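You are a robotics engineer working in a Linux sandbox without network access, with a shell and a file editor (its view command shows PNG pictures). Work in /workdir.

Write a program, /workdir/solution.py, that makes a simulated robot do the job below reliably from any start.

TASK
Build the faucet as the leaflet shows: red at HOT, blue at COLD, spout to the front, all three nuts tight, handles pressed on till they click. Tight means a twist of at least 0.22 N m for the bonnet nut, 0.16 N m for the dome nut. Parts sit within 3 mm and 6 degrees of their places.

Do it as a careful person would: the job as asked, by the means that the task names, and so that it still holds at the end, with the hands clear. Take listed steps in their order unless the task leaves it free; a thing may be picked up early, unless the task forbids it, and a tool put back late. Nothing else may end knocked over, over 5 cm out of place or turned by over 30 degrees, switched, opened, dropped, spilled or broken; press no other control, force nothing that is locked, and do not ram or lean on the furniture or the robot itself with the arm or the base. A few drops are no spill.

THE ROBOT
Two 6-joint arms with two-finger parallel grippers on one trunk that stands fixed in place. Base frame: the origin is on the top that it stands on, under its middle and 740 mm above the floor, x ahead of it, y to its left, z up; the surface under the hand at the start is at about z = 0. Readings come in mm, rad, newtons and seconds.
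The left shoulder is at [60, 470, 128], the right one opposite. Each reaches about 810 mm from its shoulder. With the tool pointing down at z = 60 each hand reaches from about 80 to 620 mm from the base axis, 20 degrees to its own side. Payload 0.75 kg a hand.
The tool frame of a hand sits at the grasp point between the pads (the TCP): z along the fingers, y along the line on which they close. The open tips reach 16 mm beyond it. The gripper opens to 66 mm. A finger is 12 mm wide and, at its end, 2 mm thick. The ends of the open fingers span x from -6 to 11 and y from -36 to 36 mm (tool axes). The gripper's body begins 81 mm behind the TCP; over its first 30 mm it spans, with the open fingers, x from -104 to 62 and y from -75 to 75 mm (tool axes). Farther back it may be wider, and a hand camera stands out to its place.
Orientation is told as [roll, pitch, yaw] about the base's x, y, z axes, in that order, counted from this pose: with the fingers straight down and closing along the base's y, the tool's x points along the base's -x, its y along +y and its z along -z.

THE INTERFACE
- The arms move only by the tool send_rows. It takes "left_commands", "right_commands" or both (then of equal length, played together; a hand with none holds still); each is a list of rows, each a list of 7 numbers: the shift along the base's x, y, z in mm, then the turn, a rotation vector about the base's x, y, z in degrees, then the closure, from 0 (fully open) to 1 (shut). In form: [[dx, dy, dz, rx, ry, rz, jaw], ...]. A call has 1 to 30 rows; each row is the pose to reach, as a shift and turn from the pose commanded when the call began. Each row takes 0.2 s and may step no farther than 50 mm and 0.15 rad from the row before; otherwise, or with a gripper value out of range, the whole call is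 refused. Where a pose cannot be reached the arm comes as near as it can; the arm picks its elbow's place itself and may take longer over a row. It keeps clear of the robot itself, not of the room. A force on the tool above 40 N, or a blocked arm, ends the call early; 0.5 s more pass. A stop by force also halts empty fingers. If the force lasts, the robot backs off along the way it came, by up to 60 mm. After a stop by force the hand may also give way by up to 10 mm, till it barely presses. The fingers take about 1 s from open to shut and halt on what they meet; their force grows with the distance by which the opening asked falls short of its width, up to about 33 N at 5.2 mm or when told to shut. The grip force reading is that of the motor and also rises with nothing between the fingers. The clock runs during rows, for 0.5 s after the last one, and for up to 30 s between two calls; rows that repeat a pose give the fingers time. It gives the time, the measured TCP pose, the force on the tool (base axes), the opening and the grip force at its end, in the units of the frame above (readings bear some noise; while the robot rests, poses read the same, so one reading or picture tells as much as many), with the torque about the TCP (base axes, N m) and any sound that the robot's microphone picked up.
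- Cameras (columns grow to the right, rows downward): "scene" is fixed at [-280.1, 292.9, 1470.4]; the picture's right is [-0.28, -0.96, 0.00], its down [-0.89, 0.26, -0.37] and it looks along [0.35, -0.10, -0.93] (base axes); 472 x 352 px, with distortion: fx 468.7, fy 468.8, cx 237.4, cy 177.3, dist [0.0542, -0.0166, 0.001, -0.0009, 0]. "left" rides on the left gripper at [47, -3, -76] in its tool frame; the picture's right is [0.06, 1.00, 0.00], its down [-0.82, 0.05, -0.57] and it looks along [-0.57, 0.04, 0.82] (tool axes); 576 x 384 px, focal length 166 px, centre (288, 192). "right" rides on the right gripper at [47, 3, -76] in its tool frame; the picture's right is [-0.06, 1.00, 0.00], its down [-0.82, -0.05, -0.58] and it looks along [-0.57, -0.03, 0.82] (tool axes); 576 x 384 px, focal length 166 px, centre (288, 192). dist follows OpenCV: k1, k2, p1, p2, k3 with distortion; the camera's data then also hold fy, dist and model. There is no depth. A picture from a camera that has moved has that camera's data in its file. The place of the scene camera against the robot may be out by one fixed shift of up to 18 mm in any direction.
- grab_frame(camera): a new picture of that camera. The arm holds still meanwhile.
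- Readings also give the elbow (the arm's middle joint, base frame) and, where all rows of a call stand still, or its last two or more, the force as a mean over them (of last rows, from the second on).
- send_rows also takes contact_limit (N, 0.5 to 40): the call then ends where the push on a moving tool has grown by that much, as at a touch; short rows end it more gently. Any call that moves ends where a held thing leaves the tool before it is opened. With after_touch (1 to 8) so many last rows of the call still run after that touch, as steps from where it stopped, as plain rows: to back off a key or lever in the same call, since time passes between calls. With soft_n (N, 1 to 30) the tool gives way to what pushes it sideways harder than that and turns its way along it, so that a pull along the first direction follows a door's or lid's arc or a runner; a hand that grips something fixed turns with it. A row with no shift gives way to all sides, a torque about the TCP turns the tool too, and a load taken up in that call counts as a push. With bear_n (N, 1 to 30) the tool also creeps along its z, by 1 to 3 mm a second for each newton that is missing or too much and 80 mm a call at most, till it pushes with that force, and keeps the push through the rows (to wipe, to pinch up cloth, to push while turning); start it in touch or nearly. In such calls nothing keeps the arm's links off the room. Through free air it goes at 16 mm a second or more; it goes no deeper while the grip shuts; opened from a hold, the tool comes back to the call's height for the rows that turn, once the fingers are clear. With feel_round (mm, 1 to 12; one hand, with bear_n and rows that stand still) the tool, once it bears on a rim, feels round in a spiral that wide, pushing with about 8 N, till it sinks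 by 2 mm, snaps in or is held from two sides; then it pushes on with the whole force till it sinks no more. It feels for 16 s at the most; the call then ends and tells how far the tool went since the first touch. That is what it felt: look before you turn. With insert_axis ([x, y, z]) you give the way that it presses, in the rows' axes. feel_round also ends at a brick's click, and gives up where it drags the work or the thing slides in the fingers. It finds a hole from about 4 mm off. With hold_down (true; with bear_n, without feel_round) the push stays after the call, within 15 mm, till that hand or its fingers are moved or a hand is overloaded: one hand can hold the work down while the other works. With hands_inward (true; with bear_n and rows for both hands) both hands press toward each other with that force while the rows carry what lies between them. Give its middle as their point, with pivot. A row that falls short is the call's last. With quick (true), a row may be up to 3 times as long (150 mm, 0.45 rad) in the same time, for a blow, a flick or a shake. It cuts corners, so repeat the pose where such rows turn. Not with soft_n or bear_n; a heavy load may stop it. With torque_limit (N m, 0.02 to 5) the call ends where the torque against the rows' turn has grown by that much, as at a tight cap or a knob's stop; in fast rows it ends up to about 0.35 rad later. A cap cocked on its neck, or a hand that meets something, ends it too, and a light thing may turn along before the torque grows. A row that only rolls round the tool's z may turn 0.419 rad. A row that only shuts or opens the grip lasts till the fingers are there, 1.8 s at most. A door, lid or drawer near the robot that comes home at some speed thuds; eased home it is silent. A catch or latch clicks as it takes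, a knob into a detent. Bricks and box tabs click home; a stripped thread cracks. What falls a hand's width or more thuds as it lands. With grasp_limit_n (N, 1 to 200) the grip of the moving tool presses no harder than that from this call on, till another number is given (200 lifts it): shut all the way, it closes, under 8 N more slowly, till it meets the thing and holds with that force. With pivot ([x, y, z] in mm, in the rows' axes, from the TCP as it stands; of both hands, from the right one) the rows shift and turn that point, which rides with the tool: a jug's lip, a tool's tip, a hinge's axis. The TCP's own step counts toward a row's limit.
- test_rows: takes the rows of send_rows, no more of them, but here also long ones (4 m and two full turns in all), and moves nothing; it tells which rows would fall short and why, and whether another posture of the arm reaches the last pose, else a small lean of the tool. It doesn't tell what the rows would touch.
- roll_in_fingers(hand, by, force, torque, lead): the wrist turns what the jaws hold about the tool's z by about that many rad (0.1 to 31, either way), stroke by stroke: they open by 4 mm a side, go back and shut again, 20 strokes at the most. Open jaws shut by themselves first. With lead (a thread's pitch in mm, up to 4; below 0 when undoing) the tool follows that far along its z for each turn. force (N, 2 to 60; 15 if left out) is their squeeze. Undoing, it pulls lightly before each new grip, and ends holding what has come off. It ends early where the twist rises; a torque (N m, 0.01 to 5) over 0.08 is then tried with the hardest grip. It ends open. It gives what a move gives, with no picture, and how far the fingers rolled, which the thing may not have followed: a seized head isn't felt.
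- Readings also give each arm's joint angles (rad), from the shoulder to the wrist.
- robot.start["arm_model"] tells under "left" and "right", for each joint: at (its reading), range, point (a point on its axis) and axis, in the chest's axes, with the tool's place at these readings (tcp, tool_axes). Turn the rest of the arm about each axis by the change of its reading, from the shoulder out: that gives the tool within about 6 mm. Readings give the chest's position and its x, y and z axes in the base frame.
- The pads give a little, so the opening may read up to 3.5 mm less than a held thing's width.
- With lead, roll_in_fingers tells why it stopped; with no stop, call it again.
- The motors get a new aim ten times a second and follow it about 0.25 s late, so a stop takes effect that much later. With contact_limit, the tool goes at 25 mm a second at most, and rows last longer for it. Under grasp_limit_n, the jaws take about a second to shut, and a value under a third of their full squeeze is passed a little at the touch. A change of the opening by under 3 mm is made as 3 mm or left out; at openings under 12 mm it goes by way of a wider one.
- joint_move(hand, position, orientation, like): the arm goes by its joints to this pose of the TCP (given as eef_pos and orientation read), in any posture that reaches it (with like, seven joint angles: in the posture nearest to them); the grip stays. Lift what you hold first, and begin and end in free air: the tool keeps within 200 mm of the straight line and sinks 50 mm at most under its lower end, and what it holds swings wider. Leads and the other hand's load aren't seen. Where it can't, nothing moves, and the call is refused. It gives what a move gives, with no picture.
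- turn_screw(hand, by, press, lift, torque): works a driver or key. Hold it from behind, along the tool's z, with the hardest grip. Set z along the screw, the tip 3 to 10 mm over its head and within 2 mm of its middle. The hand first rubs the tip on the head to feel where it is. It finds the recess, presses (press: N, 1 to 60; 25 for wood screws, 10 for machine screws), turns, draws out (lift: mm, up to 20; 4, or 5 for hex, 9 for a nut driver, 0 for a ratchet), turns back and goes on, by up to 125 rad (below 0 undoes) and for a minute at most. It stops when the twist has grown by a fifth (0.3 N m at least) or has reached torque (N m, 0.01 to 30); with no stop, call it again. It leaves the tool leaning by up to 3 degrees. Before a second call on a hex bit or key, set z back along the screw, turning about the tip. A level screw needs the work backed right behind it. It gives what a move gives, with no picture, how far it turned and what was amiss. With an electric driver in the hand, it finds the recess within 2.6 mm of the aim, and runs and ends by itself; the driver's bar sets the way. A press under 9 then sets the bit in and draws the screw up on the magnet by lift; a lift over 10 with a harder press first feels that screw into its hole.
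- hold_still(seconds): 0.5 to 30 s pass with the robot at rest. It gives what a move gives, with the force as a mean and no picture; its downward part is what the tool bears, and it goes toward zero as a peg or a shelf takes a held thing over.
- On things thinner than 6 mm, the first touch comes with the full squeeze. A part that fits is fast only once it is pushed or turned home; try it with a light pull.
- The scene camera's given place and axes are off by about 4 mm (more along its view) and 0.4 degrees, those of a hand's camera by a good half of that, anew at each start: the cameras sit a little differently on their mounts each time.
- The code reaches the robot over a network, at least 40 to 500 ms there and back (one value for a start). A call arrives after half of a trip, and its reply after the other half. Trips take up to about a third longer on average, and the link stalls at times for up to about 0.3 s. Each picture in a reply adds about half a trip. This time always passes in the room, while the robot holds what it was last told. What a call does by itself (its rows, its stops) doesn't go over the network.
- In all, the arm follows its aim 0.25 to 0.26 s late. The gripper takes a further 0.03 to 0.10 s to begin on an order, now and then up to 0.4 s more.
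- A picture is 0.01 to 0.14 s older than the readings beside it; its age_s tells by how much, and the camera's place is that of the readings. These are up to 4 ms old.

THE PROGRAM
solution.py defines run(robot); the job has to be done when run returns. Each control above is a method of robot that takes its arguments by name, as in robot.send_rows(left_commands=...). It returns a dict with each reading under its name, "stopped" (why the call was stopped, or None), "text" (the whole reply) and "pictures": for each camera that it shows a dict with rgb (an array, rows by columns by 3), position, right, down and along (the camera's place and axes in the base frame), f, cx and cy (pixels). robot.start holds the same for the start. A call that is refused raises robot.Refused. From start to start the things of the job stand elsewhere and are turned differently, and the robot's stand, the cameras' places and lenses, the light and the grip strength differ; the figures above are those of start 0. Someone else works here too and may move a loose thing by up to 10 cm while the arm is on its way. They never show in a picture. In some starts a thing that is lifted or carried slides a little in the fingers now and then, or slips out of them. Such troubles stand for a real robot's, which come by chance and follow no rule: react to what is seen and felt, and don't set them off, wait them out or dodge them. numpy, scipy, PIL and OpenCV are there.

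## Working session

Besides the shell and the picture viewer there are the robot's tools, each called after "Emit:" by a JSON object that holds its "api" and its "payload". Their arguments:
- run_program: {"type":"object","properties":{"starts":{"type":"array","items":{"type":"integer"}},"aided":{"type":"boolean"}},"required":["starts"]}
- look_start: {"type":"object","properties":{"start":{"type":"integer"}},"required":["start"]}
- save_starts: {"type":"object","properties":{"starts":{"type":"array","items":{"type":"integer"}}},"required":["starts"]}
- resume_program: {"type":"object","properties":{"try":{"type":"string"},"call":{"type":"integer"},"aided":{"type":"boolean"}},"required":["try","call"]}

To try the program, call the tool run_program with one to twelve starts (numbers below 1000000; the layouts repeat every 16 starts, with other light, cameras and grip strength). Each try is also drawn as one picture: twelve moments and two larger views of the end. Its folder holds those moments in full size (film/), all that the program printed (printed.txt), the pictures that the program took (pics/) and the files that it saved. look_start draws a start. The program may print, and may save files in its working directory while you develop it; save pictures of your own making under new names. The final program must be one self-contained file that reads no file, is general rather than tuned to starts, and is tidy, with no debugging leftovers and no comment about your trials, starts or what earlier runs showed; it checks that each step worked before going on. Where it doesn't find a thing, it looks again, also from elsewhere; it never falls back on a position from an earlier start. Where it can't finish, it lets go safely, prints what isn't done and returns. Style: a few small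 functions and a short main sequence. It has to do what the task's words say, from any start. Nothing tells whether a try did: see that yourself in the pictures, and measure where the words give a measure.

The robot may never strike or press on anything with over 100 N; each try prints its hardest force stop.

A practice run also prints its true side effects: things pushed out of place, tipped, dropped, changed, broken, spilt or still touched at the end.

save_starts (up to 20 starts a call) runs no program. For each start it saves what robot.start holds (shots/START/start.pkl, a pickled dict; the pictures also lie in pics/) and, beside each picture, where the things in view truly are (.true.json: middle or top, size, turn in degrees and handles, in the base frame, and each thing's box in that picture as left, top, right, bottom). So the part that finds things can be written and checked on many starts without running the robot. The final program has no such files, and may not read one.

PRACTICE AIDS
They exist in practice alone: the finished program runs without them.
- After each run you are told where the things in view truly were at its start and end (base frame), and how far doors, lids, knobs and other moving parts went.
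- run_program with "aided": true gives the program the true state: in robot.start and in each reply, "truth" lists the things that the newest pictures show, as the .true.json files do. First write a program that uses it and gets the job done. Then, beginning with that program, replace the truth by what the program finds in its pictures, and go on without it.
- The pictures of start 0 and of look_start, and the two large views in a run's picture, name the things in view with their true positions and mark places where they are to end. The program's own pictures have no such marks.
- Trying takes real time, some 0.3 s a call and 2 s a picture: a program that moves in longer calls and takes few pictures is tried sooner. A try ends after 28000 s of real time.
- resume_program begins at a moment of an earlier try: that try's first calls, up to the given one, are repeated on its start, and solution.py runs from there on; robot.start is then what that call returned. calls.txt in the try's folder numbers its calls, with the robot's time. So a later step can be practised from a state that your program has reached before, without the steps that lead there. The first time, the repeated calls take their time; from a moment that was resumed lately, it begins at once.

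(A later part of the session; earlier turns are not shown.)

```bash
cd /workdir && cat src/c0_view* src/c1_shapes* src/c2_models* src/c4_fit*
```

```text
# ---------------------------------------------------------------- pictures

RED, BLUE, BRASS, GREY, WOOD, TABLE, OTHER = range(7)
CHROME = GREY + 6
# Corners of one finger: tool x, distance outward from its pad, tool z.
FINGER = np.array([(-1.6, -0.2, 15), (8.8, -0.2, 15.8), (8.8, 2, 15.8), (-22, 4.5, -45), (26, 7, -38), (25, 26, -38),
                   (29, 26, -48), (-20, 6, -68), (22, 45, -68), (-20, 90, -68)])
# The outline that an open finger shows to its hand's camera, in the tool frame.
FINGER_OUTLINE = np.array([(19.72, 55.4, -38), (8.55, 33.33, 15.38), (-1.13, 32.95, 14.5), (-19.04, 37.52, -40)])


class View:
    """A hand camera's picture, with the camera's place corrected by its arm's calibration."""

    def __init__(self, arm, picture):
        self.arm, self.rgb, self.gap = arm, picture["rgb"], arm.gap
        self.focal = picture["f"]
        self.centre = np.array([picture["cx"], picture["cy"]]) - 0.5
        self.reported, self.read_pose = camera_frame(picture), arm.read_pose()
        self.locate()

    def locate(self):
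        self.joints = inverse(self.arm.side, self.reported @ np.linalg.inv(self.arm.mount))
        self.tool = forward(self.arm.side, self.joints + self.arm.errors[:6])
        self.camera = self.tool @ self.arm.true_mount()
        self.eye = self.camera[:3, 3]

    @cached_property
    def free(self):
        return self.clear_of_fingers(1)

    def logs(self):
        return np.log(cv2.GaussianBlur(self.rgb.astype(np.float32), (0, 0), 0.6) + 20)

    def tints(self):
        logs = self.logs()
        return logs[..., ::2] - logs[..., 1:2]

    @cached_property
    def paints(self):
        """How much each pixel looks like each paint, judged against the table's colour."""
        a, b = np.moveaxis(cv2.GaussianBlur(self.tints(), (0, 0), 0.5) - self.arm.table_tint, 2, 0)
        red, blue, brass = ramp(np.minimum(a, a + b), 0.1, 0.22), ramp(b, 0.29, 0.39), ramp(-a - b, 0.14, 0.22)
        plain = (1 - red) * (1 - blue) * (1 - brass)
        grey = plain * ramp(b - a, 0.16, 0.26)
        wood = (plain - grey) * ramp(-a - b, 0.025, 0.055)
        return packed([red, blue, brass, grey, wood, plain - grey - wood])

    @cached_property
    def slopes(self):
        logs = self.logs()
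        return packed([cv2.Scharr(logs, -1, *order, scale=1 / 32) for order in ((1, 0), (0, 1))])

    def project(self, points):
        local = (np.asarray(points) - self.eye) @ self.camera[:3, :3]
        return self.centre + self.focal * local[..., :2] / np.maximum(local[..., 2:], 1e-3)

    def local_rays(self, pixels):
        flat = (np.asarray(pixels, float) - self.centre) / self.focal
        return unit(np.concatenate([flat, np.ones_like(flat[..., :1])], axis=-1))

    def sample(self, image, points):
        return read_pixels(image, self.project(points))

    def clear_of_fingers(self, margin):
        mask = np.ones(self.rgb.shape[:2], np.uint8)
        for sign in (-1, 1):
            corners = self.project(apply(self.tool, (FINGER + [0, self.gap / 2, 0]) * [1, sign, 1]))
            cv2.fillConvexPoly(mask, cv2.convexHull(np.round(corners).astype(np.int32)), 0)
        mask[-25:] = 0
        return cv2.erode(mask, np.ones((2 * margin + 1,) * 2), borderValue=0)


def ramp(x, low, high):
    return np.clip((x - low) / (high - low), 0, 1)


def camera_frame(picture):
    axes = np.array([picture["right"], picture["down"], picture["along"]]).T
    return frame(picture["position"], Rotation.from_matrix(axes).as_matrix())


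def packed(layers):
    """Layers of a picture in fixed point, which read_pixels undoes."""
    return (np.dstack(layers) * 8192).astype(np.int16)


def read_pixels(image, pixels):
    flat = np.clip(pixels, -9, 9999).astype(np.float32).reshape(-1, 2)
    padded = np.resize(flat, (len(flat) // 512 + 1, 512, 2))
    values = cv2.remap(image, padded, None, cv2.INTER_LINEAR).reshape(-1, *image.shape[2:])
    values = values[:len(flat)].reshape(*pixels.shape[:-1], *image.shape[2:])
    return values / np.float32(8192) if image.dtype == np.int16 else values


# ------------------------------------------------------------------ shapes

class Lathe:
    """A solid of revolution. The profile lists (radius, height, paint of the next face) anticlockwise."""

    def __init__(self, profile, pose=None):
        self.pose = np.eye(4) if pose is None else pose
        self.back = np.linalg.inv(self.pose)
        self.corners = np.array([p[:2] for p in profile], float)
        self.paints = np.array([p[2] for p in profile])
        self.sides = np.roll(self.corners, -1, axis=0) - self.corners
        self.normals = unit(self.sides[:, ::-1] * [1, -1])
        self.real = self.corners[:, 0] + self.corners[:, 0] + self.sides[:, 0] > 0
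        self.low = self.corners[:, 1].min() - 8
        self.field = self.distance_field()

    def distance_field(self):
        width, height = (4 * (self.corners.max(0) - [0, self.low] + 8)).astype(int)
        solid = np.zeros((height, width), np.uint8)
        cv2.fillPoly(solid, [np.round(4 * (self.corners - [0, self.low])).astype(np.int32)], 1)
        inside, outside = (cv2.distanceTransform(m, cv2.DIST_L2, cv2.DIST_MASK_PRECISE) for m in (solid, 1 - solid))
        return (outside - np.maximum(inside - 1, 0)) / 4

    def distance(self, points):
        p = apply(self.back, points)
        r, z = 4 * np.hypot(p[..., 0], p[..., 1]), 4 * (p[..., 2] - self.low)
        row, column = np.clip(z, 0, len(self.field) - 1), np.minimum(r, self.field.shape[1] - 1)
        return self.field[(row + 0.5).astype(int), (column + 0.5).astype(int)] + np.hypot(r - column, z - row) / 4

    def edges(self, eye, step):
        """Points and directions of the rims and outlines that show from the eye."""
        eye = apply(self.back, eye)
        points, directions = [], []
        for k, (r, z) in enumerate(self.corners):
            before, after = self.normals[k - 1], self.normals[k]
            if r > 0:
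                out = circle(max(int(6.3 * r / step), 8))
                sight = np.column_stack([out @ eye - r, np.full(len(out), eye[2] - z)])
                sharp = before @ after < 0.75 or self.paints[k - 1] != self.paints[k]
                keep = ((sight @ before > 0) != (sight @ after > 0)) | (sharp & (sight @ after > 0))
                points.append(r * out[keep] + z * UP)
                directions.append(np.cross(UP, out[keep]))
            cosine = (after[0] * r - after[1] * (eye[2] - z)) / max(after[0] * np.hypot(*eye[:2]), 1e-6)
            if self.real[k] and after[0] > 0.05 and abs(cosine) < 1:
                along = self.corners[k] + np.outer(midpoints(np.linalg.norm(self.sides[k]), step), self.sides[k])
                for sign in (-1, 1):
                    out = turn_z(heading(eye) + sign * np.arccos(cosine))[:, 0]
                    points.append(along @ [out, UP])
                    directions.append(np.tile(unit(self.sides[k] @ [out, UP]), (len(along), 1)))
        return apply(self.pose, np.concatenate(points)), np.concatenate(directions) @ self.pose[:3, :3].T

    def skin(self, step):
        """Points spread over the surface, with their normals and paints."""
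        rows = []
        for corner, side, normal, paint in zip(*(a[self.real] for a in (self.corners, self.sides, self.normals, self.paints))):
            for r, z in corner + np.outer(midpoints(np.linalg.norm(side), step), side):
                out = circle(max(int(6.3 * r / step), 3))
                rows.append(np.column_stack([r * out + z * UP, normal[0] * out + normal[1] * UP, np.full(len(out), paint)]))
        rows = np.concatenate(rows)
        return apply(self.pose, rows[:, :3]), rows[:, 3:6] @ self.pose[:3, :3].T, rows[:, 6].astype(int)


class Slab:
    """An upright block, with its ends rounded by the given radius."""

    def __init__(self, centre, size, paint=OTHER, radius=0.0):
        self.centre, self.half, self.paint, self.radius = np.array(centre, float), np.array(size) / 2, paint, radius

    def distance(self, points):
        d = np.abs(points - self.centre) - self.half + [self.radius, self.radius, 0]
        flat = np.linalg.norm(np.maximum(d[..., :2], 0), axis=-1) + np.minimum(d[..., :2].max(-1), 0) - self.radius
        return np.hypot(np.maximum(flat, 0), np.maximum(d[..., 2], 0)) + np.minimum(np.maximum(flat, d[..., 2]), 0)

    def outline(self, step):
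        points, normals = [], []
        for k in range(4):
            axes = turn_z(k * np.pi / 2)
            a, b = np.abs(self.half @ axes)[:2] - self.radius
            for t in midpoints(2 * b, step) if b else []:
                points.append(axes @ [a + self.radius, b * (2 * t - 1), 0])
                normals.append(axes[:, 0])
            for t in midpoints(1.57 * self.radius, step) if self.radius else []:
                normals.append(axes @ turn_z(t * np.pi / 2)[:, 0])
                points.append(axes @ [a, b, 0] + self.radius * normals[-1])
        return np.array(points) + self.centre, np.array(normals)

    def edges(self, eye, step):
        points, normals = self.outline(3 * step)
        lift = self.half[2] * UP
        return np.concatenate([points + lift, points - lift]), np.tile(np.cross(UP, normals), (2, 1))

    def skin(self, step):
        x, y = np.meshgrid(*((2 * midpoints(2 * h, 3 * step) - 1) * h for h in self.half[:2]))
        top = self.centre + np.column_stack([x.ravel(), y.ravel(), np.full(x.size, self.half[2])])
        top = top[self.distance(top) < 0.1]
        return top, np.tile(UP, (len(top), 1)), np.full(len(top), self.paint)


class Shape:
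    """Solids joined into one rigid thing."""

    def __init__(self, *solids):
        self.solids = solids
        points, normals, paints = (np.concatenate(a) for a in zip(*(solid.skin(2.5) for solid in solids)))
        outer = self.distance(points + 0.6 * normals) > 0.2
        self.points, self.normals, self.paints = points[outer], normals[outer], paints[outer]
        self.middle = (points.min(0) + points.max(0)) / 2
        self.size = np.linalg.norm(points - self.middle, axis=1).max()

    def distance(self, points):
        return np.min([solid.distance(points) for solid in self.solids], axis=0)

    def edges(self, eye, step):
        return (np.concatenate(a) for a in zip(*(solid.edges(eye, step) for solid in self.solids)))


def circle(count):
    angles = (np.arange(count) + 0.5) * 2 * np.pi / count
    return np.column_stack([np.cos(angles), np.sin(angles), np.zeros(count)])


def midpoints(length, step):
    count = max(round(length / step), 1)
    return (np.arange(count) + 0.5) / count


def rod(start, end, radius, paint):
    start, end = np.array(start, float), np.array(end, float)
    length = np.linalg.norm(end - start)
    profile = [(0, 0, paint), (radius, 0, paint), (radius, length, paint), (0, length, paint)]
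    return Lathe(profile, frame(start, swivel(UP, end - start)))


def swivel(a, b):
    """The shortest turn from one direction to another."""
    return Rotation.align_vectors([b], [a])[0].as_matrix()


# ------------------------------------------------- the things of the job

SEAT_SPACING = 101.6
PIPE = unit(np.array([123.0, 0.0, 55.0]))


def cartridge_shape(paint):
    return Shape(Lathe([(0, 0, paint), (7.5, 0, paint), (8.5, 1, paint), (8.5, 17, BRASS), (11, 17, BRASS), (11, 19, BRASS),
                        (8, 19, paint), (8, 32, paint), (7, 33, paint), (3.8, 33, BRASS), (3.8, 48, BRASS), (3, 49, BRASS),
                        (0, 49, BRASS)]))


def handle_shape(paint):
    hub = Lathe([(4, 0, paint), (10, 0, paint), (11, 8, paint), (11, 25, paint), (10.3, 26, paint), (9.3, 26, GREY), (0, 26, OTHER),
                 (0, 14, OTHER), (4, 14, OTHER)])
    spoke = [(0, 9, paint), (3.6, 9, paint), (3.6, 21, paint), (5, 24, paint), (5, 26.5, paint), (3.5, 29, paint), (0, 30, paint)]
    return Shape(hub, *(Lathe(spoke, frame(20 * UP, turn_z(k * np.pi / 2) @ turn_y(np.pi / 2))) for k in range(4)))


def base_shape():
    seat = [(0, 55, BRASS), (12, 55, BRASS), (12, 64, BRASS), (13.3, 65, BRASS), (13.3, 73.5, BRASS), (12, 75, BRASS),
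            (9.5, 75, BRASS), (9.3, 60, BRASS), (0, 60, BRASS)]
    post = [(0, 55, GREY), (21.5, 55, GREY), (21.5, 66, GREY), (12, 66, BRASS), (12, 113, BRASS), (10.5, 115, BRASS),
            (8, 115, BRASS), (8, 124.5, BRASS), (6.5, 126, BRASS), (0, 126, BRASS)]
    return Shape(Slab((0, 0, 20), (300, 110, 40), WOOD), Slab((0, 0, 50), (262, 58, 20), GREY, 29), Lathe(post),
                 *(Lathe(seat, frame((x, 0, 0))) for x in (-SEAT_SPACING, SEAT_SPACING)),
                 *(rod((x, -42, 39), (x, -42, 40.3), 6.8, paint) for x, paint in ((-124.7, RED), (124.7, BLUE))))


def spout_shape():
    hub = Lathe([(12.3, 0, CHROME), (19.5, 0, CHROME), (19.5, 43, CHROME), (12.3, 43, OTHER)])
    bends = [(15, 0, 21.5), (53, 0, 25.5), (176, 0, 80.5), (186, 0, 79), (190.5, 0, 70), (190.5, 0, 56)]
    return Shape(hub, *(rod(a, b, 8.2, CHROME) for a, b in zip(bends, bends[1:])), rod((190.5, 0, 38), (190.5, 0, 57), 10.8, CHROME))


def fittings_shape():
    """The sockets and pegs on the parts board."""
    socket = [(9, 12, WOOD), (12.5, 12, WOOD), (12.5, 22, WOOD), (9, 22, WOOD)]
    return Shape(*(Lathe(socket, frame((x, -35, 0))) for x in (-9, 67)),
                 rod((100, 38, 12), (100, 38, 40), 11.5, WOOD), rod((-90, 38, 12), (-90, 38, 50), 9, WOOD))


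SHAPES = {
    "base": base_shape(),
    "board": Shape(Slab((0, 0, 6), (280, 150, 12), WOOD)),
    "fittings": fittings_shape(),
    "leaflet": Shape(Slab((148.5, 0, -1), (297, 420, 2), GREY)),
    "hot cartridge": cartridge_shape(RED),
    "cold cartridge": cartridge_shape(BLUE),
    "bonnet nut": Shape(Lathe([(13.5, 0, BRASS), (16.6, 0, BRASS), (16.6, 15, BRASS), (16, 16, BRASS), (8.5, 16, OTHER),
                               (8.5, 13, OTHER), (13.5, 13, OTHER)])),
    "bell cover": Shape(Lathe([(23, 0, CHROME), (25.5, 0, CHROME), (25.5, 2.5, CHROME), (23, 8, CHROME), (21, 20, CHROME),
                               (18.5, 28, CHROME), (8.5, 28, OTHER), (8.5, 23, OTHER), (18, 23, OTHER)])),
    "bearing ring": Shape(Lathe([(12.4, 0, GREY), (19.5, 0, GREY), (19.5, 4, GREY), (12.4, 4, GREY)])),
    "spout": spout_shape(),
    "dome nut": Shape(Lathe([(8, 0, CHROME), (19, 0, CHROME), (19, 13, CHROME), (18, 16, GREY), (13, 19.7, GREY),
                             (0, 22, OTHER), (0, 13, OTHER), (8, 13, OTHER)])),
    "hot handle": handle_shape(RED),
    "cold handle": handle_shape(BLUE),
}


# ----------------------------------------------------------- model fitting

SIGHT_STEPS = np.geomspace(1.2, 130, 24)


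@dataclass(eq=False)
class Thing:
    name: str
    pose: np.ndarray
    shape: Shape = None
    score: tuple = (0.0, 0.0)

    def __post_init__(self):
        self.shape = self.shape or SHAPES[self.name]

    @property
    def at(self):
        return self.pose[:3, 3]

    @property
    def axis(self):
        return self.pose[:3, 2]

    @property
    def middle(self):
        return apply(self.pose, self.shape.middle)

    def moved(self, pose):
        return Thing(self.name, pose, self.shape)

    def distance(self, points):
        return self.shape.distance((points - self.at) @ self.pose[:3, :3])


def in_sight(view, points, things):
    """Which points the view shows, unhidden by the fingers or the things."""
    seen = view.sample(view.free, points) > 0
    for thing in things:
        rays = unit(view.eye - points)
        along = np.maximum(((thing.middle - points) * rays).sum(1), 0)
        near = seen & (np.linalg.norm(points + along[:, None] * rays - thing.middle, axis=1) < thing.shape.size)
        if near.any():
            depth = thing.distance(points[near, None] + rays[near, None] * SIGHT_STEPS[:, None])
            seen[near] = (depth.min(1) > -0.25) & (thing.distance(points[near]) > -0.4)
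    return seen


def visible_edges(thing, view, others):
    step = np.clip(np.linalg.norm(thing.middle - view.eye) / 70, 1.2, 4)
    points, directions = thing.shape.edges(apply(np.linalg.inv(thing.pose), view.eye), step)
    seen = in_sight(view, apply(thing.pose, points), [thing, *others])
    return points[seen], directions[seen]


def edge_pixels(view, pose, points, directions):
    """Where edges lie in the picture, and their normals there."""
    pixels = view.project(apply(pose, points))
    return pixels, unit(view.project(apply(pose, points + 0.1 * directions)) - pixels)[:, ::-1] * [1, -1]


def edge_strength(view, pixels, normals, offsets):
    """How clearly the picture has an edge with these normals, 0 to 1, at offsets along them."""
    slopes = read_pixels(view.slopes, pixels[:, None] + offsets[:, None] * normals[:, None])
    n = normals[:, None, None].astype(np.float32)
    across = ((slopes[..., :3] * n[..., 0] + slopes[..., 3:] * n[..., 1]) ** 2).sum(-1)
    strength = np.sqrt(np.maximum(across - 2 * ((slopes ** 2).sum(-1) - across), 0))
    return strength / (strength + 0.04)


def edge_clearness(view, pose, points, directions):
    """For each point of a model's edges, how clearly the picture has that edge."""
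    return edge_strength(view, *edge_pixels(view, pose, points, directions), np.array([-0.7, 0, 0.7])).max(1)


def nearest_edges(view, pixels, normals, reach):
    """For each model point, the offset to the picture's best edge nearby, and that edge's strength."""
    offsets = np.arange(-2 * reach - 1, 2 * reach + 1.01, 0.5)
    strength = edge_strength(view, pixels, normals, offsets)
    before, here, after = strength[:, :-2], strength[:, 1:-1], strength[:, 2:]
    merit = here * ((here > before) & (here >= after)) * np.exp(-0.25 * (offsets[1:-1] / reach) ** 2)
    best = np.arange(len(pixels)), merit.argmax(1)
    refine = 0.25 * (after - before)[best] / np.maximum((2 * here - before - after)[best], 1e-4)
    return offsets[1:-1][best[1]] + np.clip(refine, -0.3, 0.3), merit[best]


def fit(thing, views, spread, others=(), pivot=None, reaches=(3, 2, 1.2, 0.8)):
    """Moves a thing until its edges lie on those of the pictures.

    The spread tells how far it may shift along, and turn about, each axis of the pivot frame."""
    pivot = frame(thing.middle) if pivot is None else pivot
    basis = np.kron(np.eye(2), pivot[:3, :3]) * spread
    start, centre, x = thing, pivot[:3, 3], np.zeros(6)
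    for reach in reaches:
        edges = [visible_edges(thing, view, others) for view in views]
        for _ in range(2):
            rows, misses, weights = [np.zeros((0, 6))], [[]], [[]]
            for view, (points, directions) in zip(views, edges):
                if len(points) > 5:
                    pixels, normals = edge_pixels(view, thing.pose, points, directions)
                    miss, weight = nearest_edges(view, pixels, normals, reach)
                    world = apply(thing.pose, points)
                    pull = np.column_stack([((view.project(world + 0.1 * e) - pixels) * normals).sum(1) * 10 for e in np.eye(3)])
                    rows.append(np.hstack([pull, np.cross(world - centre, pull)]) @ basis)
                    misses.append(miss)
                    weights.append(weight ** 2)
            rows, misses, weights = map(np.concatenate, (rows, misses, weights))
            step = np.zeros(6)
            for _ in range(5):
                weighted = rows.T * weights / (1 + ((misses - rows @ step) / (0.5 * reach)) ** 2)
                step = np.linalg.solve(weighted @ rows + np.eye(6), weighted @ misses - x)
            x += step
            twist = basis @ x
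            thing = start.moved(frame(centre + twist[:3], turn(twist[3:])) @ frame(-centre) @ start.pose)
    return thing
```

```bash
cd /workdir && cat src/c5_find* src/c7_world* src/d_tour*
```

```text
# ---------------------------------------------------------- finding things

CELL = 2.0
GRID = plane_grid([-40, -360, 0], [0, CELL, 0], [CELL, 0, 0], 560, 380)


def paint_map(views, height):
    """The paints that the views show on a level plane; the nearest view counts most."""
    strips = []
    for points in np.array_split(GRID + height * UP, 20):
        total, weights = 0, 1e-6
        for view in views:
            pixels = view.project(points)
            weight = read_pixels(view.free, pixels) * (4e4 / ((points - view.eye) ** 2).sum(-1)) ** 1.5
            total, weights = total + read_pixels(view.paints, pixels) * weight[..., None], weights + weight
        strips.append((total / weights[..., None]).astype(np.float16))
    return np.concatenate(strips)


level_map = lru_cache(8)(paint_map)


def disc(radius):
    size = 2 * int(radius / CELL) + 1
    return cv2.getStructuringElement(cv2.MORPH_ELLIPSE, (size, size))


def patches(layer, radius):
    """Middles of the round patches in a map, the clearest first."""
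    inner, outer = (cv2.filter2D(layer.astype(np.float32), -1, disc(r) / disc(r).sum()) for r in (radius, 1.42 * radius + 3))
    contrast = np.pad((inner - outer)[10:-10, 10:-10], 10)
    peaks = (contrast == cv2.dilate(contrast, disc(12))) & (contrast > 0.04)
    return GRID[peaks][np.argsort(-contrast[peaks])]


def painted_skin(shape, poses, count):
    """Points of the skin whose paint is known, in each pose, with their normals and paints."""
    painted = np.flatnonzero(shape.paints != OTHER)
    chosen = painted[(np.arange(count) * 0.618 % 1 * len(painted)).astype(int)]
    turned = np.swapaxes(poses[:, :3, :3], 1, 2)
    return shape.points[chosen] @ turned + poses[:, None, :3, 3], shape.normals[chosen] @ turned, shape.paints[chosen]


def paint_shown(view, points, normals, paints):
    """How large each skin point is in the view, and how much it has its paint. Chrome is grey where it mirrors the room."""
    pixels, rays = view.project(points), view.eye - points
    distance = np.linalg.norm(rays, axis=-1)
    facing = (rays * normals).sum(-1) / distance
    telling = (paints != CHROME) | (2 * facing * normals[..., 2] - rays[..., 2] / distance > 0.1)
    size = np.maximum(facing, 0) * telling * read_pixels(view.free, pixels) / distance ** 2
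    return size, read_pixels(view.paints, pixels)[:, np.arange(len(paints)), paints % 6]


def likeness(shape, poses, views, count):
    """For each pose, how much more of the shape's skin shows its own paint than does not."""
    skin = painted_skin(shape, poses, count)
    return sum((size * (shown - 0.4)).sum(1) for size, shown in (paint_shown(view, *skin) for view in views))


def likeliest(name, poses, views, count=200):
    poses = np.array(poses)
    chunks = np.array_split(poses, len(poses) * count // 20000 + 1)
    return Thing(name, poses[np.argmax(np.concatenate([likeness(SHAPES[name], chunk, views, count) for chunk in chunks]))])


def rate(thing, views, others=()):
    """How clearly the views show the thing's edges and its paints, each from 0 to 1."""
    edges, paints = np.array([0, 1e-5]), np.array([0, 1e-5])
    skin = painted_skin(thing.shape, thing.pose[None], 400)
    for view in views:
        points, directions = visible_edges(thing, view, others)
        if len(points) > 5:
            clearness = edge_clearness(view, thing.pose, points, directions)
            edges += np.array([clearness.sum(), len(points)]) / np.sum((view.eye - thing.middle) ** 2)
        size, shown = paint_shown(view, *skin)
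        size = size[0] * in_sight(view, skin[0][0] + 0.3 * skin[1][0], [thing, *others])
        paints += [size @ shown[0], size.sum()]
    return edges[0] / edges[1], paints[0] / paints[1]


def best_views(views, point, others=(), count=5):
    """The nearest views that have a point in sight."""
    seeing = [view for view in views if in_sight(view, np.array([point], float), others)[0]]
    return sorted(seeing, key=lambda view: np.linalg.norm(view.eye - point))[:count]


def spread_out(pose, reach, step, yaws):
    """The pose shifted over a square and turned by each of the yaws, in degrees."""
    shifts = np.arange(-reach, reach + 0.1, step)
    return [frame(pose[:3, 3] + [x, y, 0], turn_z(np.radians(yaw)) @ pose[:3, :3])
            for x in shifts for y in shifts for yaw in yaws]


def find_large(name, poses, views):
    thing = likeliest(name, poses, views)
    thing = likeliest(name, spread_out(thing.pose, 12, 4, (-4, -2, 0, 2, 4)), views, 600)
    return fit(thing, views, [8, 8, 1, 0, 0, 0.06], reaches=(4, 3, 2, 1.2))


def find_base(views):
    seats = patches(paint_map(views, 72)[..., BRASS], 14)[:25]
    poses = [frame((a + b) / 2, turn_z(heading(b - a))) for a, b in itertools.combinations(seats, 2)
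             if abs(np.linalg.norm(b - a) - 2 * SEAT_SPACING) < 16]
    if not poses:
        raise Trouble("the base is not in sight")
    base = find_large("base", poses, views)
    dots = apply(base.pose, [(x, y, 40) for y in (-42, 42) for x in (-124.7, 124.7)])
    shown = sum(view.sample(view.paints, dots) * in_sight(view, dots + UP, [base])[:, None] for view in views)
    if shown[0, RED] + shown[1, BLUE] < shown[3, RED] + shown[2, BLUE]:
        base = base.moved(base.pose @ frame(axes=turn_z(np.pi)))
    return base


def find_board(views):
    places = patches(paint_map(views, 12)[..., WOOD], 80)[:3]
    board = find_large("board", [p for at in places for p in spread_out(frame(at), 60, 20, range(0, 180, 10))], views)
    return max(board, board.moved(board.pose @ frame(axes=turn_z(np.pi))), key=lambda way: rate(Thing("fittings", way.pose), views)[0])


def find_leaflet(views):
    return find_large("leaflet", spread_out(frame((520, 170, 0), turn_y(np.radians(-62.5))), 120, 15, (-5, 0, 5)), views)


@dataclass
class Look:
    """How a part shows from above in one of the ways it can rest."""
    paint: int
    spot: tuple
    radius: float
    yaws: int = 1
    lean: tuple = (0, 0, 0)


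def cartridge_looks(paint):
    return [Look(paint, (0, 0, 26), 10), Look(paint, (0, 0, 16), 12, 24, (0, 104, 0)), Look(paint, (0, 0, 16), 12, 24, (0, 78, 0))]


def handle_looks(paint):
    return [Look(paint, (0, 0, 21), 26, 36), Look(paint, (0, 0, 16), 26, 36, (0, 180, 0))]


LOOKS = {
    "spout": [Look(GREY, (0, 0, 43), 19, 120), Look(GREY, (0, 0, 43), 19, 120, (0, 17, 0)),
              Look(GREY, (0, 0, 21), 20, 120, (90, 2.5, 0)), Look(GREY, (0, 0, 21), 20, 120, (-90, 2.5, 0))],
    "hot handle": handle_looks(RED),
    "cold handle": handle_looks(BLUE),
    "hot cartridge": cartridge_looks(RED),
    "cold cartridge": cartridge_looks(BLUE),
    "bonnet nut": [Look(BRASS, (0, 0, 14), 17), Look(BRASS, (0, 0, 2), 17, 1, (0, 180, 0))],
    "bearing ring": [Look(GREY, (0, 0, 4), 20)],
    "bell cover": [Look(GREY, (0, 0, 28), 19)],
    "dome nut": [Look(GREY, (0, 0, 18), 17), Look(GREY, (0, 0, 0), 19, 1, (0, 180, 0))],
}


# ------------------------------------------------------------------- world

BOARD_TOP, CLUTTER_HEIGHT = 12.0, 105.0


class Hull:
    """A convex obstacle: what lies behind all of its planes, each given by a point and a normal."""

    def __init__(self, *planes):
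        self.normals = unit(np.array([normal for _, normal in planes], float))
        self.levels = np.array([np.dot(point, normal) for (point, _), normal in zip(planes, self.normals)])

    def distance(self, points):
        return (points @ self.normals.T - self.levels).max(-1)


class Clutter:
    """Unknown things on the table, taken as columns over their footprints."""

    def __init__(self, footprint):
        inside, outside = (cv2.distanceTransform(m, cv2.DIST_L2, 5) for m in (footprint, 1 - footprint))
        self.field = CELL * (outside - inside)

    def distance(self, points):
        row, column = (np.clip((points[..., k] - GRID[0, 0, k]) / CELL + 0.5, 0, self.field.shape[k] - 1).astype(int) for k in (0, 1))
        return np.maximum(self.field[row, column], points[..., 2] - CLUTTER_HEIGHT)


def robot_body():
    foot = Shape(Lathe([(0, 0, OTHER), (105, 0, OTHER), (105, 10, OTHER), (68, 10, OTHER), (68, 85, OTHER),
                        (50, 85, OTHER), (50, 170, OTHER), (0, 170, OTHER)]))
    mast = Shape(rod((0, 0, 0), (0, 0, 35), 50, OTHER), rod((0, 0, 0), (0, 0, 105), 40, OTHER),
                 rod((0, 0, 90), (-80, -10, 550), 28, OTHER))
    return [Thing("mast", np.eye(4), mast)] + [Thing("foot", frame(at * [1, 1, 0]), foot) for at in SHOULDERS.values()]


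def leaflet_stand(leaflet):
    """The space under the leaflet and its back leaf."""
    across, normal = leaflet.pose[:3, 1], leaflet.axis
    ridge = apply(leaflet.pose, [297, 0, 0])
    return Hull((ridge, normal), (ridge, unit(normal * [-1, -1, 0]) + [0, 0, 0.2]), (ridge, UP),
                (ridge + 212 * across, across), (ridge - 212 * across, -across))


def bare_map(views):
    """Where some view shows bare table or wood."""
    shown = (view.sample(view.paints[..., WOOD:] * view.free[..., None], GRID).sum(-1) for view in views)
    return np.any([cv2.blur(layer, (5, 5)) > 0.8 for layer in shown], axis=0)


def find_wall(bare):
    """The wall along the table's left edge, if there is one within reach."""
    rows = (GRID[:, 0, 0] > 200) & (GRID[:, 0, 0] < 560)
    x, y = GRID[rows, 0, 0], (bare[rows] * GRID[rows, :, 1]).max(1) + 3
    slope = np.median((y[60:] - y[:-60]) / (x[60:] - x[:-60]))
    return Hull(((0, np.median(y - slope * x), 0), (slope, -1, 0)))


class World:
    """What is known of the table and the things on it."""

    def __init__(self, arms, views, base, board):
        self.arms, self.base, self.board, self.leaflet = arms, base, board, find_leaflet(views)
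        self.fittings, self.loose, self.mounted = Thing("fittings", board.pose), [], []
        self.absent, self.last_seen, self.base_astray = [], {}, False
        bare = bare_map(views)
        self.fixed, self.body = [find_wall(bare), leaflet_stand(self.leaflet)], robot_body()
        known = self.depth(GRID + 5 * UP) < 15
        footprint = ~bare & ~known & (paint_map(views, 0)[..., WOOD:].sum(-1) < 0.5)
        self.fixed.append(Clutter(cv2.morphologyEx(footprint.astype(np.uint8), cv2.MORPH_OPEN, disc(16))))

    @property
    def things(self):
        things = self.base, self.board, self.fittings, self.leaflet, *self.loose, *self.mounted
        return [thing for thing in things if thing not in self.absent]

    def without(self, *things):
        """The world as it would be with some things taken away."""
        other = copy.copy(self)
        other.absent = [*self.absent, *things]
        return other

    def holding(self, part):
        """The world as it would be with a part added."""
        other = copy.copy(self)
        other.loose = [*self.loose, part]
        return other

    def forget(self, part):
        """Takes a loose part off the list, and notes where to look for it."""
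        self.loose.remove(part)
        self.last_seen[part.name] = part.middle

    def place_base(self, base):
        """Takes a new pose of the base, with all that is on it."""
        change = base.pose @ np.linalg.inv(self.base.pose)
        for thing in (self.base, *self.mounted):
            thing.pose = change @ thing.pose

    def depth(self, points):
        """Distances of points from all that stands on the table, as far as they are small."""
        depth = np.min([obstacle.distance(points) for obstacle in self.fixed], axis=0)
        for thing in (*self.body, *self.things):
            near = np.sum((points - thing.middle) ** 2, axis=-1) < (thing.shape.size + 65) ** 2
            depth[near] = np.minimum(depth[near], thing.distance(points[near]))
        return depth

    def apart(self, points):
        """Distances of points from the loose parts, as seen from above."""
        skins = [apply(part.pose, part.shape.points)[:, :2] for part in self.loose]
        return KDTree(np.concatenate([[(1e4, 0)], *skins])).query(points[..., :2])[0]

    def floors(self, name, points):
        """The heights at which a part may rest, each with a mask of the points where it may."""
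        outside = self.board.distance(points * [1, 1, 0] + 6 * UP)
        floors = [(0.0, outside > -5), (BOARD_TOP, outside < 12)]
        floors += [(top, self.base.distance(points * [1, 1, 0] + (top - 10) * UP) < 0) for top in (40.0, 60.0) if name != "spout"]
        return floors + [(BOARD_TOP + 8, outside < 0)] * (name == "bearing ring")

    def candidates(self, name, views, near=None, reach=np.inf):
        """The ways in which a part may be lying about, each fitted to the views, the best first."""
        found = []
        for look in LOOKS[name]:
            axes = Rotation.from_euler("xyz", look.lean, degrees=True).as_matrix()
            lift = axes[2] @ look.spot - (SHAPES[name].points @ axes[2]).min()
            for k, (floor, _) in enumerate(self.floors(name, GRID[0, :1])):
                spots = patches(level_map(tuple(views), 5 * round((floor + lift) / 5))[..., look.paint], look.radius)
                spots = spots[self.floors(name, spots)[k][1]] + (floor + lift) * UP
                if near is not None:
                    spots = spots[np.linalg.norm((spots - near)[:, :2], axis=1) < reach]
                room = np.minimum(self.depth(spots) - min(lift, look.radius) / 2, self.apart(spots) - 0.7 * look.radius)
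                for spot in spots[room > 0][:6]:
                    poses = [frame(spot, turn_z(2 * np.pi * n / look.yaws) @ axes) @ frame(-np.array(look.spot))
                             for n in range(look.yaws)]
                    found += self.try_poses(name, look, poses, best_views(views, spot, self.things))
        return sorted(found, key=lambda thing: -np.prod(thing.score))

    def try_poses(self, name, look, poses, views):
        if look.yaws > 1:
            skins = painted_skin(SHAPES[name], np.array(poses), 60)[0]
            poses = [pose for pose, depth in zip(poses, self.depth(skins)) if np.percentile(depth, 15) > -5]
        if not poses or not views:
            return []
        thing = likeliest(name, poses, views)
        thing = likeliest(name, spread_out(thing.pose, 6, 3, (-3, 0, 3) if look.yaws > 1 else (0,)), views, 400)
        tilt = 0.1 if look.lean[1] % 180 else 0
        thing = fit(thing, views, [3, 3, 0.3 + 15 * tilt, tilt, tilt, 0.1 * (look.yaws > 1)], self.things)
        thing.score = rate(thing, views, self.things)
        return [thing]


TOURS = {
    "left": [((330, 490, 250), 0, 12, 0), ((480, 460, 240), 0, 0, 10), ((440, 400, 240), -10, -12, -15),
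             ((430, 330, 250), 12, 0, -110), ((480, 200, 250), 8, -10, 10), ((370, 70, 240), -10, 0, 55),
             ((200, 140, 230), 10, 0, -120), ((200, 260, 230), 0, 5, 0), ((350, 250, 220), -12, 0, -25),
             ((330, 450, 250), -8, 0, 70)],
    "right": [((540, -190, 230), 0, -15, 5), ((450, -60, 240), 10, -18, 50), ((290, -30, 230), -8, -8, 10),
              ((190, -130, 220), 0, 0, 45), ((190, -170, 230), 0, 0, 170), ((330, -130, 230), 12, 0, 140),
              ((480, -150, 230), -12, -12, 80), ((380, -190, 220), 10, 0, 15)],
}
PARKED = {"left": hand_pose((330, 440, 270), 0, 0, 0), "right": hand_pose((350, -430, 270), 0, 0, 0)}


def tour(arm, rise):
    views = []
    for stop in TOURS[arm.side]:
        arm.swing(inverse(arm.side, shifted(hand_pose(*stop), rise * UP)), rest=2)
        views.append(arm.look())
    arm.swing(inverse(arm.side, PARKED[arm.side]))
    arm.mount = mean_frame([np.linalg.inv(view.read_pose) @ view.reported for view in views])
    arm.table_tint = table_tint(views)
    return views


def table_tint(views):
    grid = plane_grid([120, 300, 0], [0, -10, 0], [10, 0, 0], 50, 38).reshape(-1, 3)
    tints = np.concatenate([view.sample(view.tints(), grid[view.sample(view.free, grid) > 0]) for view in views])
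    tint = np.median(tints, axis=0)
    for _ in range(4):
        tint = np.median(tints[np.linalg.norm(tints - tint, axis=1) < 0.06], axis=0)
    return tint
```

```bash
cd /workdir && cat f.sh rec.py show.py off.py; ls runs | tail -30
```

```text
# f <run> <fromcall> <tocall> [width]
f () { awk -v a=$2 -v b=$3 '{n=substr($1,2)+0; if(substr($1,1,1)=="#") c=n; if(c>=a&&c<=b) print}' runs/${1/_/_start}/trace.txt | sed 's/score //; s/true-seen/ts/' | cut -c1-${4:-170}; }


import pickle as _pk, time as _time, traceback as _tb
np.set_printoptions(precision=1,suppress=True,linewidth=200)
_REC=None; _OUT=[]
def _say(*a): _OUT.append(' '.join(map(str,a)))
class Recorder:
    def __init__(s, robot):
        s.robot=robot; s.start=robot.start; s.Refused=robot.Refused; s.log=[]; s.notes=[]
    def __getattr__(s, name):
        def call(**kw):
            r=getattr(s.robot,name)(**kw); s.log.append((name,kw,{**r,'text':'','pictures':{k:{**p,'rgb':None} for k,p in r.get('pictures',{}).items()}}))
            if name=='send_rows':
                x=[l for l in r['text'].split('\n') if 'out of reach' in l or not l.startswith(('left','right','chest','t:','stops so far'))]
                if x: _say(f'#{len(s.log)}  !!',*x)
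            return r
        return call
    def seen(s,view): view.call=len(s.log); view.truth=s.log[-1][2].get('truth',[])
    def note(s,*a): s.notes.append((len(s.log),)+a)
    def dump(s):
        _pk.dump(dict(start=s.start,log=s.log,notes=s.notes),open('log.pkl','wb')); open('trace.txt','w').write('\n'.join(_OUT)+'\n')
def _true(view,th):
    n={'base':'faucet base','spout':'swivel spout'}.get(th.name,th.name)
    T=[t for t in view.truth if t['name']==n]
    if not T: return ''
    t=min(T,key=lambda t:np.linalg.norm(t['centre']-th.middle))
    return f" true-seen {t['centre']-th.middle} foot {t['foot_top_z'][0]:.0f} tilt {t['tilt']:.0f} yaw {t['yaw']:.0f}"
def trace(tag,*a):
    r=_REC; h=f'#{len(r.log)} {tag}:'
    if isinstance(a[0],View):
        v,th=a; r.note('fit',tag,v.call,th.name,th.pose.copy(),th.score)
        x=f" hand {apply(np.linalg.inv(v.tool),th.at)}" if tag=='held' else ''
        _say(h,th.name,th.at,f'tilt {np.degrees(tilt(th.axis)):.0f} yaw {np.degrees(heading(th.pose[:3,0])):.1f} score %.2f/%.2f'%tuple(th.score)+x+_true(v,th))
    elif isinstance(a[0],Arm):
        m=a[0]; p,c=m.pose,m.goal
        _say(h,p[:3,3],'miss',p[:3,3]-c[:3,3],'F',np.array(m.reading('contact_force')),'Tz %.2f q6 %.2f gap'%(m.reading('ft_torque')[2],m.joints[5]),m.gap,*(np.round(x,2) for x in a[1:]))
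    elif tag=='move':
        m=a[1]; _say('\n'+h,a[0],m.take.arm.side,'cost %.1f'%m.cost,'at',m.take.tool[:3,3],'to',m.goal.at,'tilts %.0f %.0f'%tuple(np.degrees(tilt(-g.tool[:3,2])) for g in (m.take,m.put)),'cpu %.0f'%_time.process_time())
    elif tag=='survey':
        w=a[0]
        for m in w.arms: r.note('errors',m.side,m.errors.copy(),m.mount.copy())
        r.note('things',[(t.name,t.pose.copy()) for t in w.things])
        _say(h,'base',w.base.at,[(t.name,round(float(np.prod(t.score)),2)) for t in w.loose])
    else: _say(h,*a)
_run=run
def run(robot):
    global _REC
    _REC=Recorder(robot)
    try: _run(_REC)
    except Exception: print(_tb.format_exc()[-1500:]); _say(_tb.format_exc())
    finally:
        import resource; _say('peak MB',resource.getrusage(0).ru_maxrss//1024,'cpu %.0f'%_time.process_time()); _REC.dump()
"""show.py out run:call[:half] ... : crops with the fitted model of that call"""
from off import *
import sys
ims=[];cache={}
for a in sys.argv[2:]:
    run,call,*h=a.split(':'); run=glob.glob(f'/workdir/runs/{run.replace("_","_start")}')[0].split('/')[-1]
    if run not in cache: cache[run]=replay(run)
    D,arms,views=cache[run]; v=max((v for v in views if v.call<=int(call)),key=lambda v:v.call)
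    fits=[n for n in D['notes'] if n[1]=='fit' and n[3]==v.call]
    if not fits or h==['full']: ims.append(cv2.resize(v.rgb,(600,400))[:,100:500] if h!=['full'] else cv2.resize(v.rgb,(400,400))); continue
    n=fits[-1]; th=Thing(n[4],n[5]); half=float(h[0]) if h else th.shape.size*1.8
    ims+=[crop(v,th.middle,half,400)[0],overlay(v,th.shape,th.pose,th.middle,half,400)]
save(sys.argv[1],sheet([cv2.resize(i,(300,300)) for i in ims],4,1))
"""offline helpers: rebuild Views from a run's log"""
from lib import *
from tools import *
np.set_printoptions(precision=1,suppress=True,linewidth=200)
class FakeRobot:
    def __init__(s,start): s.start=start
def replay(run):
    D=pickle.load(open(f'/workdir/runs/{run}/log.pkl','rb'))
    rb=FakeRobot(D['start']); arms={s:Arm(rb,s) for s in('left','right')}
    for n in D['notes']:
        if n[1]=='errors':
            arms[n[2]].errors=n[3]
            if len(n)>4: arms[n[2]].mount=n[4]
    tags={n[0]-1:n[3] for n in D['notes'] if n[1]=='view'}
    views=[]; files=iter(sorted((p for p in glob.glob(f'/workdir/runs/{run}/pics/*.png') if int(p.split('/')[-1].split('_')[0])>0),key=lambda p:int(p.split('/')[-1].split('_')[0])))
    for i,(name,kw,r) in enumerate(D['log']):
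        if name=='grab_frame':
            p=r['pictures'][kw['camera']]
            if p['rgb'] is None: p['rgb']=np.ascontiguousarray(cv2.imread(next(files))[...,::-1])
            if kw['camera']=='scene': continue
            a=arms[kw['camera']]; v=View(a,r['pictures'][a.side]); v.tag=tags.get(i,''); v.call=i+1; v.truth=r.get('truth'); views.append(v)
        elif name!='test_rows':
            for a in arms.values(): a.reply=r
    for a in arms.values():
        vs=[v for v in views if v.arm is a][:len(TOURS[a.side])]
        if vs: a.table_tint=table_tint(vs)
    return D,arms,views
def crop(v,P,half,size=400,img=None):
    """undistorted virtual-camera crop centred on point P, upright; half = half width in mm"""
    P=np.array(P,float); z=unit(P-v.eye); x=unit(np.cross(z,UP)) if abs(z[2])<0.97 else unit(np.cross(z,-v.camera[:3,1])); y=np.cross(z,x)
    g=np.linspace(-half,half,size); G=P+g[None,:,None]*x+g[:,None,None]*y
    px=v.project(G).astype(np.float32)
    im=cv2.remap(v.rgb if img is None else img,px[...,0],px[...,1],cv2.INTER_CUBIC)
    def to(Q):
        d=np.asarray(Q,float)-v.eye; d=d*((P-v.eye)@z/(d@z))[...,None]+v.eye-P
        return (np.stack([d@x,d@y],-1)+half)/(2*half)*(size-1)
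    return im,to
def overlay(v,shape,pose,P,half,size=450,col=(0,255,0)):
    im,to=crop(v,P,half,size); im=im.copy()
    eye=apply(np.linalg.inv(pose),v.eye); p,d=shape.edges(eye,1.5)
    st=np.geomspace(1.2,120,22); vis=(shape.distance(p[:,None]+unit(eye-p)[:,None]*st[:,None]).min(1)>-0.25)&(shape.distance(p)>-.4)
    for x,y in to(apply(pose,p[vis])): cv2.circle(im,(int(round(x)),int(round(y))),0,col,-1); cv2.circle(im,(int(round(x))+1,int(round(y))),0,col,-1)
    return im
TOURLOG={int(p.split('start')[1])%16:p.split('/')[-1] for p in glob.glob('/workdir/runs/00[89]_start*')}
def true_pose(t):
    n={'faucet base':'base','swivel spout':'spout'}.get(t['name'],t['name'])
    if n not in SHAPES: return None
    c=t['centre']; z=t['foot_top_z'][0]; a=turn_z(np.radians(t['yaw']))
    if n=='spout':
        a=turn_z(np.radians(t['yaw']-90)); return Thing(n,frame(np.array([c[0],c[1],z])-a@[91,0,0],a))
    return Thing(n,frame([c[0],c[1],z],a))
COLS=np.array([(255,0,0),(0,0,255),(255,210,0),(170,170,170),(0,170,0),(70,30,0)],np.float32)
def paintim(p): return np.clip(p@COLS,0,255).astype(np.uint8)
def tourviews(s):
    D,arms,views=replay(TOURLOG[s])
    for a,(e,m) in zip((arms['left'],arms['right']),pickle.load(open(f'/workdir/cal/cal{s}.pkl','rb'))): a.errors=e; a.mount=m
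    for v in views: v.locate()
    return arms,views
013_start5
014_start5
015_start5
016_start5
017_start5
019_start32
019_start33
019_start34
019_start36
019_start38
019_start39
019_start40
019_start41
019_start42
019_start44
019_start46
019_start47
020_start0
021_start48
021_start51
021_start53
021_start54
021_start55
021_start56
021_start57
021_start58
021_start59
021_start61
021_start62
021_start63
```

```bash
cd /workdir && grep -H "left the tool" runs/0{19,21}*/trace.txt | cut -c1-200; . ./f.sh; echo; f 021_48 395 480 190
```

```text
runs/021_start48/trace.txt:#427  !! stopped in row 1 (left hand): the held thing left the tool; the commanded pose is now the measured one
runs/021_start48/trace.txt:#430 mishap: spout stopped in row 1 (left hand): the held thing left the tool; the commanded pose is now the measured one
runs/021_start53/trace.txt:#377  !! stopped in row 12 (left hand): the held thing left the tool; the commanded pose is now the measured one
runs/021_start53/trace.txt:#380 mishap: bearing ring stopped in row 12 (left hand): the held thing left the tool; the commanded pose is now the measured one
runs/021_start54/trace.txt:#827  !! stopped in row 5 (left hand): the held thing left the tool; the commanded pose is now the measured one
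runs/021_start54/trace.txt:#830 mishap: cold handle stopped in row 5 (left hand): the held thing left the tool; the commanded pose is now the measured one
runs/021_start56/trace.txt:#321  !! stopped in row 8 (right hand): the held thing left the tool; the commanded pose is now the measured one
runs/021_start56/trace.txt:#324 mishap: bell cover stopped in row 8 (right hand): the held thing left the tool; the commanded pose is now the measured one

#396 base: base [119.  204.3   0.8] tilt 0 yaw 90.0 0.82/0.91 ts [ -1.   -1.3 -20.3] foot 0 tilt 0 yaw 91
#396 inspect: bearing ring [119.3 203.9  68.7] tilt 0 yaw -0.0 0.81/0.93 ts [-0.3 -0.9 -2.7] foot 66 tilt 0 yaw -57

#396 move: spout left cost 11.6 at [362.  608.7  26.8] to [327.2 152.5  20.5] tilts 23 23 cpu 93
#398 loose: spout [438.8 583.3  14.9] tilt 86 yaw -175.6 0.76/0.96 ts [-6.8  0.7  1. ] foot -9 tilt 90 yaw -175
#400 loose: spout [435.2 581.9  17.6] tilt 87 yaw -176.8 0.75/1.00 ts [-4.   0.2  1.1] foot -9 tilt 90 yaw -175
#404 shut: [360.  609.1  26.6] miss [-0.5 -0.5 -0.4] F [-1.6 -1.7  2.4] Tz -0.03 q6 0.30 gap 16.8
#406 held: spout [435.8 579.2  65.4] tilt 86 yaw -177.4 0.73/1.00 hand [-80.8  -2.3   8.5] ts [-5.   1.8  0.1] foot 38 tilt 91 yaw 147
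#409 held: spout [323.6 153.2  58. ] tilt 82 yaw -39.8 0.73/1.00 hand [-83.   -1.7  10.5] ts [ 1.5 -0.3  0.9] foot 30 tilt 90 yaw -47
#412 set down: [366.2  80.   30.6] miss [ 1.4  1.4 -1.5] F [ 0.6 -1.1  0.4] Tz -0.09 q6 -2.73 gap 16.8

#415 move: spout left cost 16.6 at [356.9  79.4  29.4] to [119.  204.3  70.8] tilts 37 50 cpu 111
#419 loose: spout [332.8 154.6  17.9] tilt 87 yaw -42.9 0.75/0.97 ts [ 1.7  2.6 -2.7] foot -9 tilt 90 yaw -41
#421 loose: spout [332.9 154.5  18.7] tilt 88 yaw -43.0 0.74/0.95 ts [ 1.7  2.7 -2.6] foot -9 tilt 90 yaw -41
#424 shut: [356.1  79.3  27.6] miss [-0.9  0.8 -0.8] F [-1.8  0.3  3.8] Tz 0.13 q6 2.71 gap 16.8
#426 held: spout [337.8 156.7  64.9] tilt 91 yaw -43.6 0.74/0.99 hand [-79.   -3.3  12.9] ts [ 0.8  1.8 -2.3] foot 33 tilt 92 yaw -78
#427  !! stopped in row 1 (left hand): the held thing left the tool; the commanded pose is now the measured one
#430 mishap: spout stopped in row 1 (left hand): the held thing left the tool; the commanded pose is now the measured one

#434 move: spout left cost 19.9 at [393.8 102.2  26.5] to [119.  204.3  70.8] tilts 30 68 cpu 131
#436 loose: spout [397.  186.2  18.5] tilt 89 yaw -66.1 0.78/0.98 ts [-0.5  0.7  1.4] foot -9 tilt 90 yaw -66
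#438 loose: spout [396.3 190.5  17.5] tilt 89 yaw -65.9 0.78/0.96 ts [-0.1 -3.6  0.9] foot -9 tilt 90 yaw -66
#442 shut: [392.8 107.4  26.9] miss [-0.2 -0.2  0.3] F [ 5.5 -9.2  1.2] Tz 0.04 q6 -2.70 gap 16.8
#444 held: spout [398.  196.2  61.7] tilt 93 yaw -65.3 0.68/0.99 hand [-74.   -1.3  46.2] ts [-2.8 -8.5  5.4] foot 33 tilt 89 yaw -55
#447 base: base [117.6 202.7   0.9] tilt 0 yaw 89.8 0.64/0.54 ts [  0.4   0.3 -20.4] foot 0 tilt 0 yaw 91
#447 held: spout [124.6 194.8 138.7] tilt 3 yaw 6.7 0.67/0.99 hand [-70.7  -2.4  54.4] ts [7.7 2.4 5.3] foot 141 tilt 3 yaw 91
#447 offset: [ 7.  -7.9 67.8]
#452 base: base [116.9 202.6   0.7] tilt 0 yaw 89.8 0.75/0.59 ts [  1.1   0.4 -20.2] foot 0 tilt 0 yaw 91
#452 held: spout [115.7 205.9 123.1] tilt 2 yaw -1.9 0.65/0.99 hand [-73.6  -1.8  50.6] ts [ 9.4 -0.   4.1] foot 122 tilt 1 yaw 85
#452 offset: [-1.2  3.3 52.4]
#457 base: base [117.4 202.9   0.6] tilt 0 yaw 89.8 0.76/0.72 ts [  0.6   0.1 -20.1] foot 0 tilt 0 yaw 91
#457 held: spout [115.2 199.1 120.7] tilt 2 yaw -0.2 0.61/0.99 hand [-74.3  -0.4  53.5] ts [10.5 -0.1  5.2] foot 120 tilt 3 yaw 85
#457 offset: [-2.2 -3.8 50.1]
#459 base: base [117.3 202.8   0.8] tilt 0 yaw 89.9 0.72/0.56 ts [  0.7   0.2 -20.3] foot 0 tilt 0 yaw 91
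#459 held: spout [113.8 199.9 120.9] tilt 3 yaw -1.0 0.63/0.99 hand [-75.6   1.1  56.1] ts [12.6  2.3  6.5] foot 122 tilt 4 yaw 85
#459 offset: [-3.5 -2.9 50. ]
#460 lower: [197.6 216.9 162.6] miss [-1.6 -0.7  2.7] F [ 0.3 -1.   0.3] Tz -0.06 q6 -2.27 gap 17.1
#461 lower: [199.3 217.4 159. ] miss [ 0.1 -0.2  2.2] F [-0.1 -1.   6.8] Tz -0.03 q6 -2.27 gap 17.6
#462 lower: [200.4 217.  156.3] miss [ 1.2 -0.6  2.5] F [ 0.7 -0.3  7.5] Tz -0.04 q6 -2.26 gap 17.9
#463 lower: [200.9 216.5 154. ] miss [ 1.7 -1.1  3.2] F [ 1.4 -0.4  7.8] Tz -0.03 q6 -2.25 gap 18.2
#464 lower: [201.6 216.8 149.2] miss [ 2.4 -0.8  2.7] F [ 0.5 -0.8  7.1] Tz 0.05 q6 -2.23 gap 19.0
#465 lower: [202.4 216.8 145.5] miss [ 3.2 -0.8  3.3] F [ 3.7 -1.8  9.2] Tz -0.03 q6 -2.21 gap 19.6
#466 lower: [202.4 216.1 141.2] miss [ 3.2 -1.5  3.4] F [ 1.6 -1.   8.5] Tz -0.02 q6 -2.20 gap 20.2
#470 mishap: spout the fingers do not hold it
#472 base: base [119.2 204.    0.6] tilt 0 yaw 90.0 0.72/0.91 ts [ -1.2  -1.  -20.1] foot 0 tilt 0 yaw 91
#472 inspect: spout [119.2 203.9  77.5] tilt 0 yaw 0.9 0.30/0.16 ts [ -2.  -54.1 -74.7] foot -14 tilt 95 yaw -177
#474 base: base [119.  204.2   0.4] tilt 0 yaw 90.0 0.70/0.89 ts [ -1.   -1.2 -19.9] foot 0 tilt 0 yaw 91
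#474 inspect: spout [118.8 204.2  86. ] tilt 0 yaw 2.2 0.40/0.31 ts [ -1.5 -56.7 -83.4] foot -14 tilt 95 yaw -177
#476 base: base [118.2 205.    0.3] tilt 0 yaw 89.8 0.79/0.89 ts [ -0.2  -2.  -19.8] foot 0 tilt 0 yaw 91
#476 inspect: spout [118.4 204.6 115.4] tilt 1 yaw -0.8 0.25/0.31 ts [  -2.1  -51.9 -110.7] foot -14 tilt 95 yaw -177
#476 mishap: spout it is not on its place

#480 move: spout left cost 7.4 at [-90.4 291.5  33.2] to [118.2 205.   70.3] tilts 9 25 cpu 142grep: runs/019*/trace.txt: No such file or directory
```

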